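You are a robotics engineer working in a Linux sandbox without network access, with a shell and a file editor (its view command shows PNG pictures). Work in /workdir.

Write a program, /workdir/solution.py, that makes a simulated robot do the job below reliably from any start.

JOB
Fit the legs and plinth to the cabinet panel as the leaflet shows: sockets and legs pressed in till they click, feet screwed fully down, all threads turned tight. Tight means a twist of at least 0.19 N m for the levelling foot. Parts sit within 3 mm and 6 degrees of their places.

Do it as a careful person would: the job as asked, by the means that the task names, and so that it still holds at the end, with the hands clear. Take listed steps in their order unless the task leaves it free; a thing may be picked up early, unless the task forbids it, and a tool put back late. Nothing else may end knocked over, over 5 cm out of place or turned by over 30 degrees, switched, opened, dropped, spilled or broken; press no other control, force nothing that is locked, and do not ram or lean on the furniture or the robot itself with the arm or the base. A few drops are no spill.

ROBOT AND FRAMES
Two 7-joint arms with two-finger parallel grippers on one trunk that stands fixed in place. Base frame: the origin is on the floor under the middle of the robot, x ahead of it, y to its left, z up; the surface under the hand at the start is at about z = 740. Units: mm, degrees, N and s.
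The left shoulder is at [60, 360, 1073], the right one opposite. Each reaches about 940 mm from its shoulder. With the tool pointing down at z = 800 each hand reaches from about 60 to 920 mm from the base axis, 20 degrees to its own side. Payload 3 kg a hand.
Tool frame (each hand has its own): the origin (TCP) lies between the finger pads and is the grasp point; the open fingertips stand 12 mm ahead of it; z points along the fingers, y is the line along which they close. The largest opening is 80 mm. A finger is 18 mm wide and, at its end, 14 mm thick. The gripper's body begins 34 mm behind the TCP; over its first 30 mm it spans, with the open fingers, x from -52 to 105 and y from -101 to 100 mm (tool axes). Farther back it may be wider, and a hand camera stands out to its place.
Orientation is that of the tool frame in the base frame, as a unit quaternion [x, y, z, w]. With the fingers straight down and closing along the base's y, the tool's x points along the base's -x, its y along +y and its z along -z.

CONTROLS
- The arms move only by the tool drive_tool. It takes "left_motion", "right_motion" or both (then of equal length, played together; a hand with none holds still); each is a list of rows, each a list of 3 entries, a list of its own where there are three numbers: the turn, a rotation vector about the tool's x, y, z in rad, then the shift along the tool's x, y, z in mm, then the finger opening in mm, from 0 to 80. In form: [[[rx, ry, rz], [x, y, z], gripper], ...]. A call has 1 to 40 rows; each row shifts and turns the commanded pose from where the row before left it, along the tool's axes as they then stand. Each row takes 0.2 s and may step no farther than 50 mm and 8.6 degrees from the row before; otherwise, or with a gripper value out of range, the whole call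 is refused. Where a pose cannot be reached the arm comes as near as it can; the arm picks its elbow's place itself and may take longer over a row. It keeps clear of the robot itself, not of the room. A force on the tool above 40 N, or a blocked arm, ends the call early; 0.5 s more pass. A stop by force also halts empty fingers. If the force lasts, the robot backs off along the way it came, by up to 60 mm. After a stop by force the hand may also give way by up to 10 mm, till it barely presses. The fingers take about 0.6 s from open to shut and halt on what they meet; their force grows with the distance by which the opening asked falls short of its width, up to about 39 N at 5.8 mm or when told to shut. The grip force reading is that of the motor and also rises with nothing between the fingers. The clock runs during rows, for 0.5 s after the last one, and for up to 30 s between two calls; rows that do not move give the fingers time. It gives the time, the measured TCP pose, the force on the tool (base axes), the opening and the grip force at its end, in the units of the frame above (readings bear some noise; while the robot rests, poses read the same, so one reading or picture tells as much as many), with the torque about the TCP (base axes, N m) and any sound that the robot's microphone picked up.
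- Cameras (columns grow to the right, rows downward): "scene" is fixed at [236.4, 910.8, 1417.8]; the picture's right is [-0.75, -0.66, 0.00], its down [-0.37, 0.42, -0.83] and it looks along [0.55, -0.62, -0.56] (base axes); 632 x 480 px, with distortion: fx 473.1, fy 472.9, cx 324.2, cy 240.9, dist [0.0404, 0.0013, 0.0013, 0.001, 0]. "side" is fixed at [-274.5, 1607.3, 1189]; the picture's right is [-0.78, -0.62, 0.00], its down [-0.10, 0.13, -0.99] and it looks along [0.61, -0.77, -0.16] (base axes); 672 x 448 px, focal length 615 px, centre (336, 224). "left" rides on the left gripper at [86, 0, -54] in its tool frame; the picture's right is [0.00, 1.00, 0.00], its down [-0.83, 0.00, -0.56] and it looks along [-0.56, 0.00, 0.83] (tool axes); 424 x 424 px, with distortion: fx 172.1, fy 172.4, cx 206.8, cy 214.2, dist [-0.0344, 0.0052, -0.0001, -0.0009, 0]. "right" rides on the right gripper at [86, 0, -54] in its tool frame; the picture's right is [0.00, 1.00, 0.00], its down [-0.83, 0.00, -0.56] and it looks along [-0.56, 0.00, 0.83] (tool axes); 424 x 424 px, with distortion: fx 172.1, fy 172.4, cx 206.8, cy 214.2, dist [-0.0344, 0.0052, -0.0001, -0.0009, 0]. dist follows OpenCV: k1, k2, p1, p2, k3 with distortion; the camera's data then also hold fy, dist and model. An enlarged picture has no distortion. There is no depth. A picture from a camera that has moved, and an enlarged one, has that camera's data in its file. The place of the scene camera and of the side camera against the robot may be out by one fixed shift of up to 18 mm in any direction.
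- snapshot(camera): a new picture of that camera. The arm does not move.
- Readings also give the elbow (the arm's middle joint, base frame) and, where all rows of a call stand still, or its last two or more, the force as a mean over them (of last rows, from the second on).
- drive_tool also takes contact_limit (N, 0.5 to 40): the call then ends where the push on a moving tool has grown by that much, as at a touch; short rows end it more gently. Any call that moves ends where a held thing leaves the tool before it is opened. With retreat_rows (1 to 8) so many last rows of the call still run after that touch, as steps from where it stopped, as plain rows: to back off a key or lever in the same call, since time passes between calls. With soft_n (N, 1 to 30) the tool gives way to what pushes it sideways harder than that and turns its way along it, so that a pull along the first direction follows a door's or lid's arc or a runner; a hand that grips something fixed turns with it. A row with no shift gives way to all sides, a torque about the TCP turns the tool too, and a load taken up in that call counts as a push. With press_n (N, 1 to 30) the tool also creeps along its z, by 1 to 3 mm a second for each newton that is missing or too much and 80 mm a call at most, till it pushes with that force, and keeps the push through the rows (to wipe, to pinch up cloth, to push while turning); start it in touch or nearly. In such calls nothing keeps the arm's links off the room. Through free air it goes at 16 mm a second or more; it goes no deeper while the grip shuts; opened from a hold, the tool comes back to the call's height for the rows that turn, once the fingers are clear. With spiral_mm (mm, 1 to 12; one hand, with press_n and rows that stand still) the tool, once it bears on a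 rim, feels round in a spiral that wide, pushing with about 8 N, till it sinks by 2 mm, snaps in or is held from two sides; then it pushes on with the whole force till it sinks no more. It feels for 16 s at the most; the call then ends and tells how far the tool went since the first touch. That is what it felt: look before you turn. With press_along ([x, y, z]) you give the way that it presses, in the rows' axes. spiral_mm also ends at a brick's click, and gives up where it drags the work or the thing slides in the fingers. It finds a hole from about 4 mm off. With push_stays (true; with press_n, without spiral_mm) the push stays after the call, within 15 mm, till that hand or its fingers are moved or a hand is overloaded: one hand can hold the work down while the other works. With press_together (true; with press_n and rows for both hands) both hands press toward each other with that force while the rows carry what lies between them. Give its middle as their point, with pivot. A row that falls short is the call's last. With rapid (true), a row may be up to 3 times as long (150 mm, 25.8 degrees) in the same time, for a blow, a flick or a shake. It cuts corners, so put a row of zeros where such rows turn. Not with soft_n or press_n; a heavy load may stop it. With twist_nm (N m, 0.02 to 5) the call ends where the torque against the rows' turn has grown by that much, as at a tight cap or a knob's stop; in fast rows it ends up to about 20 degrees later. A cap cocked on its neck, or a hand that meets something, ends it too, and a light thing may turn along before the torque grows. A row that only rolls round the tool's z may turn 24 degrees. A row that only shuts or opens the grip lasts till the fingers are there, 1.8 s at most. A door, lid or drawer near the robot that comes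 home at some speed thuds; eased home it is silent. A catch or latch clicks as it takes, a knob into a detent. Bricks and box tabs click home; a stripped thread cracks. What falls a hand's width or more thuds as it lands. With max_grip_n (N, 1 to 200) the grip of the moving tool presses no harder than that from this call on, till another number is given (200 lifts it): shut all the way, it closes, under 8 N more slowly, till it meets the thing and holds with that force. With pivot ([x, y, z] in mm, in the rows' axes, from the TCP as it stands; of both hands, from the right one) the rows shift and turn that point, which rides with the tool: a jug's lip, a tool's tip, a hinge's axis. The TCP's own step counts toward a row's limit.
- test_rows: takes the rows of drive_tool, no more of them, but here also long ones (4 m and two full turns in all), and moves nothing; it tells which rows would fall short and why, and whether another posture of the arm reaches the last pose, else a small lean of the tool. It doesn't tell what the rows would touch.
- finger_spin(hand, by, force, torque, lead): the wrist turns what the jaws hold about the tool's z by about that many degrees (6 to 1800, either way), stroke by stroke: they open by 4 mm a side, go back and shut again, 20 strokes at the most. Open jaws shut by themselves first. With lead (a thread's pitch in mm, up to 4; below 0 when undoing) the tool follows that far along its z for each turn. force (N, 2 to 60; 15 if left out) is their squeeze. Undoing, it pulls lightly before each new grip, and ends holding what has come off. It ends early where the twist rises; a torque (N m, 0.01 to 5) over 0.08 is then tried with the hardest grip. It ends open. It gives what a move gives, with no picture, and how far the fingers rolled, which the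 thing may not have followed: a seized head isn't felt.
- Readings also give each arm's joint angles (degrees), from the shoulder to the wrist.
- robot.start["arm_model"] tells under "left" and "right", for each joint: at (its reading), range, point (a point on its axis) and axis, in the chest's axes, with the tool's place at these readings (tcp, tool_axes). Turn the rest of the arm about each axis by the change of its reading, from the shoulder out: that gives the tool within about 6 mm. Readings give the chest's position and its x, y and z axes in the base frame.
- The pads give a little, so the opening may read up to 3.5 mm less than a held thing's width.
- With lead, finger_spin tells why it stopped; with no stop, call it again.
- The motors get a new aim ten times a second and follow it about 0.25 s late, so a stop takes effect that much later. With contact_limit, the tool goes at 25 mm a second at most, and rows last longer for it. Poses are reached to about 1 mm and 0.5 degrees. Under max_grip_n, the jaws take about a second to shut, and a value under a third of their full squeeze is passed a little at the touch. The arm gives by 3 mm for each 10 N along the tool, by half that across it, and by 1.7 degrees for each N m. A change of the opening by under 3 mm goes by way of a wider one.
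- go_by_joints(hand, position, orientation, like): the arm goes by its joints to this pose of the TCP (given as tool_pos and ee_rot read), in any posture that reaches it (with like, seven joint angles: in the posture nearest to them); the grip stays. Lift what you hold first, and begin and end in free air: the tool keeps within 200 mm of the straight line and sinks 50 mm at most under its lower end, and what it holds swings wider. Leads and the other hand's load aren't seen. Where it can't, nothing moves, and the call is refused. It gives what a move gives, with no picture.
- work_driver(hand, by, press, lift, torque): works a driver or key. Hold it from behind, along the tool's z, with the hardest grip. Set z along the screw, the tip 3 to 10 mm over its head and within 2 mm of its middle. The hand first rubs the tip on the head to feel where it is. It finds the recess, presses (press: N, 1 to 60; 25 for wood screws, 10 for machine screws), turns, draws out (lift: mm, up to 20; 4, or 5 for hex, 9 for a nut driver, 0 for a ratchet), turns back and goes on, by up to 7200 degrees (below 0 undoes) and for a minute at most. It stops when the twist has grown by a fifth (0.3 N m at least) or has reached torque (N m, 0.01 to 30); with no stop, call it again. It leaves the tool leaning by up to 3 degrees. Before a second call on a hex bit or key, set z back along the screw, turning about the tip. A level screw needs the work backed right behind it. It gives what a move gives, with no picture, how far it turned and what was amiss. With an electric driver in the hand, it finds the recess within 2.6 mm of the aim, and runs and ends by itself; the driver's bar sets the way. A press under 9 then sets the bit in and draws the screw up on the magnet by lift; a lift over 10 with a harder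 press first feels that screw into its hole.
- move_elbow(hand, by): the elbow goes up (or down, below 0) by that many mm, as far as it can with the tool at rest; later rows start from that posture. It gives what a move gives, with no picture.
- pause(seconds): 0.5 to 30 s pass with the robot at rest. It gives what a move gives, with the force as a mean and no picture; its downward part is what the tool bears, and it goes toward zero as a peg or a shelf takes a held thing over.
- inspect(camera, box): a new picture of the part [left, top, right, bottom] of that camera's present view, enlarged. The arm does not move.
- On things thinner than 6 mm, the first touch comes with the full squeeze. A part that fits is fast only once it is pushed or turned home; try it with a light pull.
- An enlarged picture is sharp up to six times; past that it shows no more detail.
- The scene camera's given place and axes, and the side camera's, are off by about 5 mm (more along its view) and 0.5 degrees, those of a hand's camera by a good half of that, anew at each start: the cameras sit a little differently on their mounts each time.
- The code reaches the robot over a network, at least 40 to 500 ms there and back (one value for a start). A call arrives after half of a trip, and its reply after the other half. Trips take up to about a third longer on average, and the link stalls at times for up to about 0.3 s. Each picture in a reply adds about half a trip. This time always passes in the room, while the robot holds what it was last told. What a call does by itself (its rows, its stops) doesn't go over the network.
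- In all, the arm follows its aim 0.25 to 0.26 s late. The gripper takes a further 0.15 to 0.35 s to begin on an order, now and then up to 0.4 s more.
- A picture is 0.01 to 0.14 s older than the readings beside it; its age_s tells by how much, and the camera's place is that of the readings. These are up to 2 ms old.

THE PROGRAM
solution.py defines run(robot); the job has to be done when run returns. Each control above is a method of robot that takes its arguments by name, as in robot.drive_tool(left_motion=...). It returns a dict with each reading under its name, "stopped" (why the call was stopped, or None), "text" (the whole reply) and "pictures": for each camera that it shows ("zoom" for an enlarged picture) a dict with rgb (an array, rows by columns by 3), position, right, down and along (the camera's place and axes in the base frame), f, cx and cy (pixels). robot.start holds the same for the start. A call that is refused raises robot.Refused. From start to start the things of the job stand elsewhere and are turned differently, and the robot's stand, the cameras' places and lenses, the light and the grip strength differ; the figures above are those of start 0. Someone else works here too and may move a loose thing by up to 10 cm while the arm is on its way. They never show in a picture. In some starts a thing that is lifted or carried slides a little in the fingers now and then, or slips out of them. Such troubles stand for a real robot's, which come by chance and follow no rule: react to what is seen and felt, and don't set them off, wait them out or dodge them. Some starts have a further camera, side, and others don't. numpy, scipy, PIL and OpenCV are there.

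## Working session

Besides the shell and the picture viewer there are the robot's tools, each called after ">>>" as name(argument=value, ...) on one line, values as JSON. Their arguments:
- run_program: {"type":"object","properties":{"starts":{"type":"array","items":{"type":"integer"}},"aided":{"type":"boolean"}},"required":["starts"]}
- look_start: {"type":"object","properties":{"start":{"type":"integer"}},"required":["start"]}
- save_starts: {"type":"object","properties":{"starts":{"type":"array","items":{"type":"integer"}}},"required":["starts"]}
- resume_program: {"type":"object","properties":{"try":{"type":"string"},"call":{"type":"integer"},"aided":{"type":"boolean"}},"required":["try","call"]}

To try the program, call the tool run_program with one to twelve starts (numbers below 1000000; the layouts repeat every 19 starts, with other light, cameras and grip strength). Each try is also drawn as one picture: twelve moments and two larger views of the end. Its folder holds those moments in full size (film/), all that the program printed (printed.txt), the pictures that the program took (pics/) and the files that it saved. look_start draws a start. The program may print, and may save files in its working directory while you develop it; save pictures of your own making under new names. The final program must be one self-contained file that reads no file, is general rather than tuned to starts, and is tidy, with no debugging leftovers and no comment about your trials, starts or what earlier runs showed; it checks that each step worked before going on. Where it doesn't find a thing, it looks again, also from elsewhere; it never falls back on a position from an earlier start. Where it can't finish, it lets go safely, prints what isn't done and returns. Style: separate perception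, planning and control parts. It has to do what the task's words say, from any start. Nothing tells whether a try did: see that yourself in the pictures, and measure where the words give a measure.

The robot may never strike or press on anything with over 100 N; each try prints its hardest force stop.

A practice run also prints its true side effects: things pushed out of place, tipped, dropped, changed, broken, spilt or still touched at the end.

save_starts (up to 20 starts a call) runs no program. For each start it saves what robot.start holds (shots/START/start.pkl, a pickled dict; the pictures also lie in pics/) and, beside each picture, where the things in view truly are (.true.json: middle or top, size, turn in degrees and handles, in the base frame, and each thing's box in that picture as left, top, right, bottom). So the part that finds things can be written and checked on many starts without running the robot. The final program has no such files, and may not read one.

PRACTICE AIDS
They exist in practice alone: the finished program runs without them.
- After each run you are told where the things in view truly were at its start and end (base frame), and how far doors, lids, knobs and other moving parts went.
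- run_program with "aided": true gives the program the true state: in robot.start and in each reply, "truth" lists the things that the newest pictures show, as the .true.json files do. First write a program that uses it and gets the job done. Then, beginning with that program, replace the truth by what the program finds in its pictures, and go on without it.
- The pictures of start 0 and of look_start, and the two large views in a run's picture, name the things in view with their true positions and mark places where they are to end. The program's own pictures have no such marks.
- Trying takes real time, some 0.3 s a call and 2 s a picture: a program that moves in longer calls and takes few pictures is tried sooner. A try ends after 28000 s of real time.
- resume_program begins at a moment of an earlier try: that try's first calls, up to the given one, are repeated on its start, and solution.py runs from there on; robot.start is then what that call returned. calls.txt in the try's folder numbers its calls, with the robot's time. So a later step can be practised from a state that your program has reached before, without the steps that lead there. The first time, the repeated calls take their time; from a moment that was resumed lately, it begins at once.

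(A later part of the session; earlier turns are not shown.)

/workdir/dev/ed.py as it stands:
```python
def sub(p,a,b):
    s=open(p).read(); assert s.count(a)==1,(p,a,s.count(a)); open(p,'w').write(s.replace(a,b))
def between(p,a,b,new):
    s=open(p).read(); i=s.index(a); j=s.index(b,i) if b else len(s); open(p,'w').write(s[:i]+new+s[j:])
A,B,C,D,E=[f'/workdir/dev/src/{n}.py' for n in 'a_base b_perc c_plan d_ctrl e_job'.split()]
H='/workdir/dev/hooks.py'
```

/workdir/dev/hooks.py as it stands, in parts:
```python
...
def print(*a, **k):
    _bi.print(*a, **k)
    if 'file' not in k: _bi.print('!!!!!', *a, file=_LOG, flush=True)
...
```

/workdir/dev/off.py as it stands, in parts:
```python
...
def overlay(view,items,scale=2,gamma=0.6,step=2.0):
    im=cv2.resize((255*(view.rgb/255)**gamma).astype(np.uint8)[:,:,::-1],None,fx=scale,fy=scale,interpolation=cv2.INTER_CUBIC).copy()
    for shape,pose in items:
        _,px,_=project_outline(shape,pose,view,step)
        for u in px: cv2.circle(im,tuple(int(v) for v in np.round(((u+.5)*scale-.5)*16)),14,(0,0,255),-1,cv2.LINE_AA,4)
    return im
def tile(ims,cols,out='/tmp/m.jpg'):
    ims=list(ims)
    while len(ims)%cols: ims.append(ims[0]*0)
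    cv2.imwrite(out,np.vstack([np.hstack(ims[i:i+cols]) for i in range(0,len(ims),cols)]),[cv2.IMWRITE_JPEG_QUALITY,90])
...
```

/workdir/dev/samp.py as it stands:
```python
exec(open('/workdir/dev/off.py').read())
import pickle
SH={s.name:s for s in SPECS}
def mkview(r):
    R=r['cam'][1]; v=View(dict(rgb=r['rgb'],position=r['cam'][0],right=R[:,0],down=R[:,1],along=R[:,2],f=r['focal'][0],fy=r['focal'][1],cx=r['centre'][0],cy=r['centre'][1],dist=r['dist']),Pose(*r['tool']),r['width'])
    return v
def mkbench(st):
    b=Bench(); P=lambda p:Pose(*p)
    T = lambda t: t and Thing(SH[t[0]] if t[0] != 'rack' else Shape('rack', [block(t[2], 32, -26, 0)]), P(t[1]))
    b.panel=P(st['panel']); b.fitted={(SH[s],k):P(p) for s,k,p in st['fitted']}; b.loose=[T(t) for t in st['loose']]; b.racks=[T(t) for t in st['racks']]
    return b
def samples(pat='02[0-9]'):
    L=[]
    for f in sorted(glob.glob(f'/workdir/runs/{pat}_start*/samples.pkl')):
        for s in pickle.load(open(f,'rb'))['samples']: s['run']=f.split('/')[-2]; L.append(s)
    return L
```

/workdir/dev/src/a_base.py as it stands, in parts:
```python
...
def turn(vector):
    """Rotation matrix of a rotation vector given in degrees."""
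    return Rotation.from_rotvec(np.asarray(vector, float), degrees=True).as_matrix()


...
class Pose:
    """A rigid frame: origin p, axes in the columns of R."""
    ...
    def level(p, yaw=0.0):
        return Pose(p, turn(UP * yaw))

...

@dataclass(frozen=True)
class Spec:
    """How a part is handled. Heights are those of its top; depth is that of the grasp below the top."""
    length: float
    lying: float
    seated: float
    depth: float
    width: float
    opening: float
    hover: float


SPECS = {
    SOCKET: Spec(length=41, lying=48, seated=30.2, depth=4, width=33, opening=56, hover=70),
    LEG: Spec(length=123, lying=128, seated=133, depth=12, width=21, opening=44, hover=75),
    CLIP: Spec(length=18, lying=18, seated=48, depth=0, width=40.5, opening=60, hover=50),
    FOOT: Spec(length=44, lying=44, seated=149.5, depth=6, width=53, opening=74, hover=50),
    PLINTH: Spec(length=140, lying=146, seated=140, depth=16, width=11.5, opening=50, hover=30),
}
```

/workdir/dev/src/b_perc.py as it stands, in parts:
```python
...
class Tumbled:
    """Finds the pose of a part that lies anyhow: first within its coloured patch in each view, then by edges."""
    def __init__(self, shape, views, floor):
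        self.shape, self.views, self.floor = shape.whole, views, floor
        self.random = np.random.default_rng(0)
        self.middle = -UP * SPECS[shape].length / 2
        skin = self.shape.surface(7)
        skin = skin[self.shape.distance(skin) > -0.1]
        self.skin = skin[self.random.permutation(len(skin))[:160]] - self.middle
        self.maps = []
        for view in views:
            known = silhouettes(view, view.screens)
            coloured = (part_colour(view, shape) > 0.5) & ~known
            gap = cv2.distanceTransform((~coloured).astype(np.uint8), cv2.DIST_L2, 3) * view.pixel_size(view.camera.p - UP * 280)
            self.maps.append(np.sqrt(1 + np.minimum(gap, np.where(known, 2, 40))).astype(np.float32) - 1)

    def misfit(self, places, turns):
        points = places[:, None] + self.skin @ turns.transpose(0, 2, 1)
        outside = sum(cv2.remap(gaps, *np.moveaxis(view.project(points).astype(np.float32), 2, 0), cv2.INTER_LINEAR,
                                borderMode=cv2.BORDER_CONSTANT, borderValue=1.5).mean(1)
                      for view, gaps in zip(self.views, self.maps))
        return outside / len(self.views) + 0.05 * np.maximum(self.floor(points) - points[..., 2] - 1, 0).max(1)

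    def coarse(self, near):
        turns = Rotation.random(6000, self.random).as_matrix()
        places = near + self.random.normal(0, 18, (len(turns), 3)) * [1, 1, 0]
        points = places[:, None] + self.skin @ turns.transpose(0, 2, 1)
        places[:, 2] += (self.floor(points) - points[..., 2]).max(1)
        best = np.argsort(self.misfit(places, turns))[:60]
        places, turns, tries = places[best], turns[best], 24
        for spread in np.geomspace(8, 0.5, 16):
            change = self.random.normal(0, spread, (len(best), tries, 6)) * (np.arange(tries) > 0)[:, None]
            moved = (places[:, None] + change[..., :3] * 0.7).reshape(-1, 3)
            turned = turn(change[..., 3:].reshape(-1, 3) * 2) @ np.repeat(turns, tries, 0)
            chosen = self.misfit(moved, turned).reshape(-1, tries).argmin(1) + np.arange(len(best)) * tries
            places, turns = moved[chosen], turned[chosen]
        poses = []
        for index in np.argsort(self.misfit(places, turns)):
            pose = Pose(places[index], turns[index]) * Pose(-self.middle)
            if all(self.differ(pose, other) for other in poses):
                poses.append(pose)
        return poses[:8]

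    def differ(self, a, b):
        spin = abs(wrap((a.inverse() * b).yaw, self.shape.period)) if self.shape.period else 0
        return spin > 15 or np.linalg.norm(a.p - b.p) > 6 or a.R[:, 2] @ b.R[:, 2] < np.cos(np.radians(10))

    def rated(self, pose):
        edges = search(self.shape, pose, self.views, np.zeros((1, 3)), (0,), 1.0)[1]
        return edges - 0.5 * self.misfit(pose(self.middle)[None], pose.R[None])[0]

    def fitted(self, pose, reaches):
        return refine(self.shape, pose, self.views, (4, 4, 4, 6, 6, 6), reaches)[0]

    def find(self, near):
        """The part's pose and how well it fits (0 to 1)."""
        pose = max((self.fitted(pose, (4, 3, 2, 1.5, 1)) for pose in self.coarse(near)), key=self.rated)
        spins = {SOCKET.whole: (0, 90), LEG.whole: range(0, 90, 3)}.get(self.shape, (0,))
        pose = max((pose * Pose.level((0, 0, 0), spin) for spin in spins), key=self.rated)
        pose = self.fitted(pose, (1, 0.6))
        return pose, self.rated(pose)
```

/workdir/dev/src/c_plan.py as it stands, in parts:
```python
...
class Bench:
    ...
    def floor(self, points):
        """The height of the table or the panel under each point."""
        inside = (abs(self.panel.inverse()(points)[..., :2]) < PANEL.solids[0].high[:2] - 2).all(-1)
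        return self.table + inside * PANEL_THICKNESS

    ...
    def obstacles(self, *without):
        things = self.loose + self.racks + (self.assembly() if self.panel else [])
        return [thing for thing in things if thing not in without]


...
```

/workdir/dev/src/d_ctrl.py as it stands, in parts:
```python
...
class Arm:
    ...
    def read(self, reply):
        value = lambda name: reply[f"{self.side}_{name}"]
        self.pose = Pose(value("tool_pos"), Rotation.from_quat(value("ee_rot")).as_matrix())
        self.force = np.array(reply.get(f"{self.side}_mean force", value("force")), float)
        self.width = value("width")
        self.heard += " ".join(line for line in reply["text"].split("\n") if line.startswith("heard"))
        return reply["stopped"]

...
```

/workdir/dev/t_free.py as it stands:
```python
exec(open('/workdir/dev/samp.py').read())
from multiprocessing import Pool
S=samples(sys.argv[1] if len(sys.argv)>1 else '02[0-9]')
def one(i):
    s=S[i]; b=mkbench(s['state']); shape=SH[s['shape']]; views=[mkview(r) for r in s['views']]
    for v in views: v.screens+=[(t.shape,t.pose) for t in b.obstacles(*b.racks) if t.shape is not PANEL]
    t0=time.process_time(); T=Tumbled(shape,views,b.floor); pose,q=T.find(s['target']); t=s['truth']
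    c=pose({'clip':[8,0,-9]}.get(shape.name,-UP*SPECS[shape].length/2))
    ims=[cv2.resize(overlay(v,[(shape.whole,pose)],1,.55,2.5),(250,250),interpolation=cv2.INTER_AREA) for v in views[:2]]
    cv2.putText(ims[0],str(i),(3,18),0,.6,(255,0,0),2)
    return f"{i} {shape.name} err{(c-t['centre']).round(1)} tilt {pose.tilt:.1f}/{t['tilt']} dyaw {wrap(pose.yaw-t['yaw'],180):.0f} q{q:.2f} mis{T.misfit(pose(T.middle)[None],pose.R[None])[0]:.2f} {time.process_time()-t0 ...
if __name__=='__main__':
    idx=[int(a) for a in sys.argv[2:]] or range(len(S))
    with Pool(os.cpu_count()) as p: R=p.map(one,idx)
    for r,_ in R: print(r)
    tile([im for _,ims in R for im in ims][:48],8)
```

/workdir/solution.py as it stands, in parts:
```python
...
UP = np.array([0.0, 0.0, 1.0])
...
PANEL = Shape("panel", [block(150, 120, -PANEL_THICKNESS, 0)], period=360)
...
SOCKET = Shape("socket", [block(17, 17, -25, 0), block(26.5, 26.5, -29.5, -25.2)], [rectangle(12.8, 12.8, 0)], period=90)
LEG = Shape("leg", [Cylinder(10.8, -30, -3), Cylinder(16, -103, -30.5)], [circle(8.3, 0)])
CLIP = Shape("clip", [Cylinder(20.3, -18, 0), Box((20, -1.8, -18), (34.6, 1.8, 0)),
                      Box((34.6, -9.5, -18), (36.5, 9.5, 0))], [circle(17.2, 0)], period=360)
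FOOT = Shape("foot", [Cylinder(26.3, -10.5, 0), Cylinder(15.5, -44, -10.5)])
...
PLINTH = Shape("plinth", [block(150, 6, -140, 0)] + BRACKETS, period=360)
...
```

View /tmp/m.jpg

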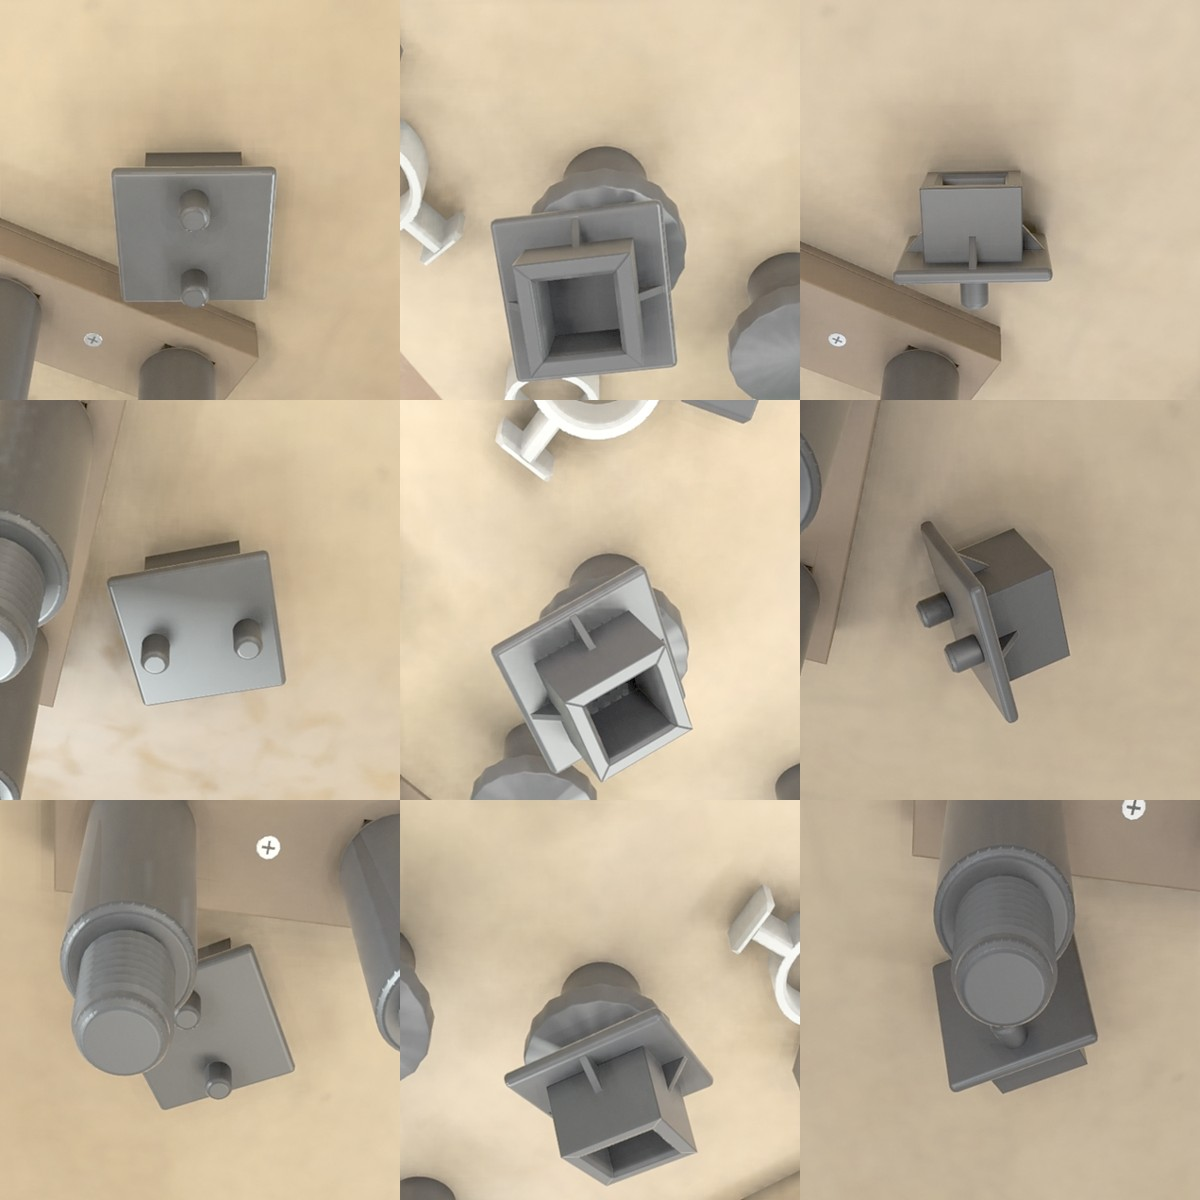

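```bash
cd /workdir; cp -r dev/src dev/src_v1; cat > /tmp/e.py <<'E'
exec(open('/workdir/dev/ed.py').read())
between(A,'@dataclass(frozen=True)\nclass Spec',None,'''@dataclass(frozen=True)
class Spec:
    """How a part is handled.

    Heights (lying: as it is laid out; seated: over the panel) are those of its top. The grasp that fits it is
    depth below the top, where it is width wide; pinches are other (depth, width) by which it can be moved.
    rests: (tilt at which it lies on the table, least and greatest tilt from which it comes to lie so).
    """
    length: float
    lying: float
    seated: float
    depth: float
    width: float
    opening: float
    hover: float
    pinches: tuple = ()
    rests: tuple = ((0, 0, 1),)


SPECS = {
    SOCKET: Spec(length=41, lying=48, seated=30.2, depth=4, width=33, opening=56, hover=70,
                 pinches=((7, 33), (27.3, 53)), rests=((0, 0, 4), (25, 4, 36), (112, 88, 125), (180, 170, 180))),
    LEG: Spec(length=123, lying=128, seated=133, depth=12, width=21, opening=44, hover=75,
              pinches=((45, 32), (66, 32), (90, 32)), rests=((0, 0, 1), (90, 85, 95))),
    CLIP: Spec(length=18, lying=18, seated=48, depth=0, width=40.5, opening=60, hover=50,
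               pinches=((9, 40.5),), rests=((0, 0, 30), (90, 88, 92))),
    FOOT: Spec(length=44, lying=44, seated=149.5, depth=6, width=53, opening=74, hover=50,
               pinches=((6, 53), (30, 31)), rests=((0, 0, 10), (72, 55, 100), (180, 170, 180))),
    PLINTH: Spec(length=140, lying=146, seated=140, depth=16, width=11.5, opening=50, hover=30),
}

''')
sub(B,'''        self.shape, self.views, self.floor = shape.whole, views, floor
''','''        self.shape, self.views, self.floor = shape.whole, views, floor
        self.rests = [rest[0] for rest in SPECS[shape].rests]
''')
sub(B,'''    def coarse(self, near):
        turns = Rotation.random(6000, self.random).as_matrix()
''','''    def attitudes(self, count, resting):
        if not resting:
            return Rotation.random(count, self.random).as_matrix()
        yaws, spins = self.random.uniform(0, 360, (2, count))
        if self.shape.period == 90:
            spins -= spins % 90
        angles = np.stack([yaws, self.random.choice(self.rests, count), spins], 1)
        return Rotation.from_euler("ZXZ", angles, degrees=True).as_matrix()

    def coarse(self, near, resting):
        turns = self.attitudes(6000, resting)
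''')
between(B,'    def find(self, near):',None,'''    def find(self, near):
        """The part's pose and how well it fits (0 to 1); the ways in which it can rest are tried first."""
        found = []
        for resting in (True, False, False):
            pose = max((self.fitted(pose, (4, 3, 2, 1.5, 1)) for pose in self.coarse(near, resting)), key=self.rated)
            spins = {SOCKET.whole: (0, 90), LEG.whole: range(0, 90, 3)}.get(self.shape, (0,))
            pose = max((pose * Pose.level((0, 0, 0), spin) for spin in spins), key=self.rated)
            found.append(self.fitted(pose, (1, 0.6)))
            if self.rated(found[-1]) > 0.42:
                break
        pose = max(found, key=self.rated)
        return pose, self.rated(pose)

''')
E
python /tmp/e.py; OMP_NUM_THREADS=1 python dev/t_free.py
```

```text
0 socket err[-0.9 -0.9  5.8] tilt 33.0/180 dyaw -3 q0.13 mis0.10 22s
1 leg err[-0.2 -0.2  0.4] tilt 0.1/0 dyaw 89 q0.60 mis0.06 6s
2 leg err[ 0.2 -0.5 -0. ] tilt 90.4/90 dyaw 0 q0.48 mis0.07 6s
3 foot err[ 0.2 -0.1  0.4] tilt 0.2/0 dyaw 61 q0.66 mis0.08 4s
4 clip err[-0.   0.1  0.3] tilt 0.7/0 dyaw -0 q0.59 mis0.15 6s
5 socket err[-0.6 -0.3  0.6] tilt 25.7/25 dyaw 1 q0.61 mis0.02 7s
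6 leg err[-0.2 -0.3  0.2] tilt 90.1/90 dyaw -0 q0.46 mis0.05 6s
7 socket err[ 0.1 -0.4  0.4] tilt 112.2/112 dyaw 0 q0.49 mis0.16 8s
8 leg err[-0.   0.3 -0.3] tilt 0.0/0 dyaw 88 q0.60 mis0.12 5s
9 socket err[ 0.3 -0.1 -0.1] tilt 0.4/0 dyaw -0 q0.63 mis0.02 6s
10 leg err[ 0.7  0.1 -0.1] tilt 90.2/90 dyaw 0 q0.55 mis0.08 6s
11 clip err[ 0.6 -0.1 -0.1] tilt 1.2/0 dyaw 1 q0.58 mis0.04 6s
12 leg err[0.  0.1 0. ] tilt 90.0/90 dyaw 0 q0.57 mis0.05 6s
13 leg err[-1.4  0.4  1.2] tilt 0.1/0 dyaw 88 q0.59 mis0.07 5s
14 socket err[-0.   1.  -0.4] tilt 0.6/0 dyaw -0 q0.57 mis0.02 7s
15 leg err[-1.2  0.8  0.4] tilt 90.4/90 dyaw -0 q0.47 mis0.05 6s
16 socket err[  1.7  -1.8 -25.6] tilt 106.7/25 dyaw -21 q0.11 mis0.03 21s
17 leg err[-0.2 -0.2  0.9] tilt 89.2/90 dyaw -0 q0.49 mis0.06 8s
18 socket err[0.1 0.5 0.8] tilt 25.1/25 dyaw -0 q0.57 mis0.03 8s
19 leg err[-0.5 -0.6 -0.3] tilt 0.4/0 dyaw 1 q0.56 mis0.23 5s
20 leg err[ 0.   0.4 -0.3] tilt 0.3/0 dyaw -90 q0.48 mis0.36 5s
21 foot err[-0.   0.2  0. ] tilt 0.2/0 dyaw -1 q0.70 mis0.06 3s
22 clip err[-0.2 -0.2  1. ] tilt 90.2/90 dyaw -1 q0.54 mis0.10 6s
23 leg err[-0.7  0.7  0.2] tilt 90.3/90 dyaw -0 q0.45 mis0.12 6s
```

```bash
cd /workdir; cat > /tmp/a.py <<'E'
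exec(open('/workdir/dev/samp.py').read())
S=samples(); ims=[]
for i in (0,16):
    s=S[i]; b=mkbench(s['state']); shape=SH[s['shape']]; views=[mkview(r) for r in s['views']]
    for v in views: v.screens+=[(t.shape,t.pose) for t in b.obstacles(*b.racks) if t.shape is not PANEL]
    T=Tumbled(shape,views,b.floor); t=s['truth']
    c=np.array(t['centre'])
    if i==0:
        pose=Pose(c,turn(UP*(180-t['yaw']))@turn([180,0,0]))*Pose(UP*20.5)
        pose=max((Pose(c,turn(UP*y)@turn([180,0,0]))*Pose(UP*20.5) for y in range(0,180,2)),key=T.rated); pose=T.fitted(pose,(2,1,.6)); print(T.rated(pose),T.misfit(pose(T.middle)[None],pose.R[None]))
    for p in T.coarse(s['target'],True): print(i,p(T.middle)-c,round(p.tilt),T.misfit(p(T.middle)[None],p.R[None]))
    for v,m in zip(views,T.maps):
        im=overlay(v,[(shape.whole,pose)] if i==0 else [],1,.55,2.5); im[m==0]=(im[m==0]*[.6,1,.6]).astype(np.uint8); ims.append(cv2.resize(im,(400,400)))
tile(ims,3)
E
python /tmp/a.py
```

```text
0.555982352820731 [0.11]
0 [-1.78  0.09 10.82] 51 [0.09]
0 [-2.14  1.46  9.67] 42 [0.09]
0 [-4.14  0.06  4.71] 124 [0.1]
0 [-5.96  0.68  8.32] 120 [0.1]
0 [-1.05 -0.69  7.03] 48 [0.1]
0 [-4.38  1.19  4.99] 100 [0.1]
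0 [-4.88 -1.43  6.4 ] 88 [0.1]
0 [-4.05 -1.11  2.92] 111 [0.1]
16 [  2.67  -0.62 -24.73] 122 [0.02]
16 [  3.    -0.65 -22.27] 116 [0.02]
16 [  0.27  -0.8  -17.82] 64 [0.02]
16 [  0.64  -1.34 -20.36] 106 [0.02]
16 [  2.    -2.26 -15.66] 100 [0.03]
16 [  3.04  -2.63 -21.32] 74 [0.03]
16 [  0.32   0.87 -19.  ] 133 [0.03]
16 [  3.54  -3.18 -22.52] 77 [0.03]
```

View /tmp/m.jpg

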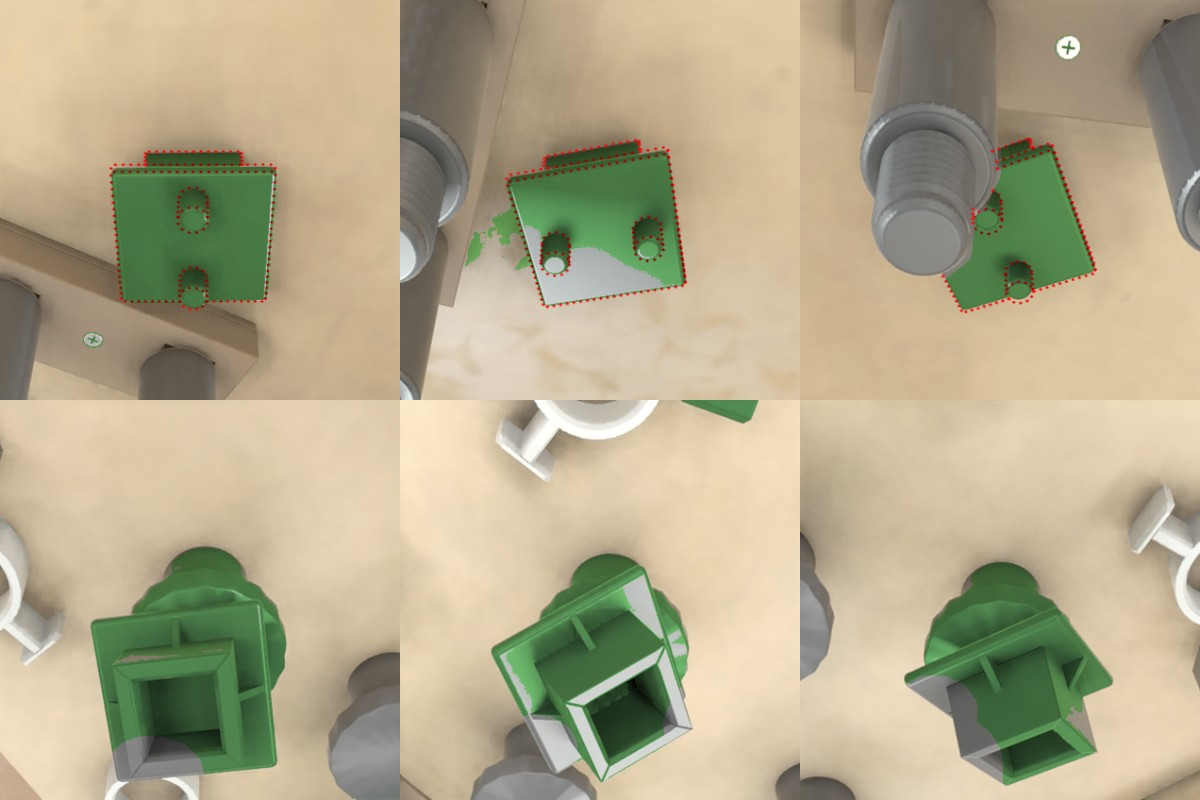

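```bash
cd /workdir; cat > /tmp/e.py <<'E'
exec(open('/workdir/dev/ed.py').read())
between(B,'    def attitudes(self','    def differ','''    def attitudes(self, tilt):
        if tilt is None:
            return Rotation.random(6000, self.random).as_matrix()
        yaws, spins = self.random.uniform(0, 360, (2, 1500))
        if self.shape.period == 90:
            spins -= spins % 90
        return Rotation.from_euler("ZXZ", np.stack([yaws, np.full_like(yaws, tilt), spins], 1), degrees=True).as_matrix()

    def coarse(self, near, tilt=None):
        """The poses, of this tilt or of any, that lie best within the coloured patches."""
        turns = self.attitudes(tilt)
        places = near + self.random.normal(0, 18, (len(turns), 3)) * [1, 1, 0]
        points = places[:, None] + self.skin @ turns.transpose(0, 2, 1)
        places[:, 2] += (self.floor(points) - points[..., 2]).max(1)
        best = np.argsort(self.misfit(places, turns))[:len(turns) // 100]
        places, turns, tries = places[best], turns[best], 24
        freedom = [0.7, 0.7, 0.7, 2, 2, 2] if tilt is None else [0.7, 0.7, 0.3, 0, 0, 2]
        for spread in np.geomspace(8, 0.5, 16):
            change = self.random.normal(0, spread, (len(best), tries, 6)) * freedom * (np.arange(tries) > 0)[:, None]
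            moved = (places[:, None] + change[..., :3]).reshape(-1, 3)
            turned = turn(change[..., 3:].reshape(-1, 3)) @ np.repeat(turns, tries, 0)
            chosen = self.misfit(moved, turned).reshape(-1, tries).argmin(1) + np.arange(len(best)) * tries
            places, turns = moved[chosen], turned[chosen]
        poses = []
        for index in np.argsort(self.misfit(places, turns)):
            pose = Pose(places[index], turns[index]) * Pose(-self.middle)
            if all(self.differ(pose, other) for other in poses):
                poses.append(pose)
        return poses[:8 if tilt is None else 3]

''')
sub(B,'''        for resting in (True, False, False):
            pose = max((self.fitted(pose, (4, 3, 2, 1.5, 1)) for pose in self.coarse(near, resting)), key=self.rated)
''','''        for tilts in (self.rests, [None], [None]):
            starts = [pose for tilt in tilts for pose in self.coarse(near, tilt)]
            pose = max((self.fitted(pose, (4, 3, 2, 1.5, 1)) for pose in starts), key=self.rated)
''')
E
python /tmp/e.py; OMP_NUM_THREADS=1 python dev/t_free.py
```

```text
0 socket err[-0.7 -0.3  1.4] tilt 179.1/180 dyaw 0 q0.54 mis0.11 8s
1 leg err[-0.2 -0.2  0.2] tilt 0.1/0 dyaw 90 q0.60 mis0.06 4s
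2 leg err[ 0.2 -0.5 -0. ] tilt 90.4/90 dyaw 0 q0.48 mis0.07 5s
3 foot err[ 0.2 -0.1  0.4] tilt 0.2/0 dyaw 56 q0.66 mis0.08 5s
4 clip err[-0.   0.1  0.3] tilt 0.7/0 dyaw -0 q0.59 mis0.15 4s
5 socket err[-0.6 -0.3  0.6] tilt 25.7/25 dyaw 1 q0.61 mis0.02 7s
6 leg err[-0.3 -0.3  0.2] tilt 90.1/90 dyaw -0 q0.46 mis0.05 6s
7 socket err[ 0.1 -0.4  0.4] tilt 112.2/112 dyaw 0 q0.49 mis0.16 12s
8 leg err[-0.   0.3 -0.3] tilt 0.0/0 dyaw 88 q0.60 mis0.12 6s
9 socket err[ 0.3 -0.1 -0.1] tilt 0.4/0 dyaw -0 q0.63 mis0.02 13s
10 leg err[ 0.7  0.1 -0.1] tilt 90.2/90 dyaw 0 q0.55 mis0.08 5s
11 clip err[ 0.6 -0.1 -0.1] tilt 1.1/0 dyaw 1 q0.58 mis0.04 4s
12 leg err[0.  0.1 0. ] tilt 90.0/90 dyaw 0 q0.57 mis0.05 7s
13 leg err[-1.4  0.4  1.1] tilt 0.1/0 dyaw 88 q0.59 mis0.07 6s
14 socket err[ 0.   1.  -0.1] tilt 0.8/0 dyaw 89 q0.56 mis0.02 8s
15 leg err[-1.2  0.8  0.4] tilt 90.4/90 dyaw -0 q0.47 mis0.05 7s
16 socket err[  6.1  -1.8 -20.9] tilt 25.5/25 dyaw 15 q0.14 mis0.05 24s
17 leg err[ 0.1 -0.1  0.4] tilt 90.6/90 dyaw -0 q0.48 mis0.06 5s
18 socket err[0.1 0.5 0.8] tilt 25.1/25 dyaw -0 q0.57 mis0.03 9s
19 leg err[-0.5 -0.6 -0.3] tilt 0.4/0 dyaw -89 q0.56 mis0.22 5s
20 leg err[ 0.   0.4 -0.2] tilt 0.3/0 dyaw 0 q0.48 mis0.37 5s
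21 foot err[-0.   0.2  0. ] tilt 0.2/0 dyaw -1 q0.70 mis0.06 4s
22 clip err[-0.1 -0.2  0.9] tilt 89.7/90 dyaw -1 q0.50 mis0.10 4s
23 leg err[-0.7  0.7  0.2] tilt 90.3/90 dyaw -0 q0.46 mis0.10 4s
```

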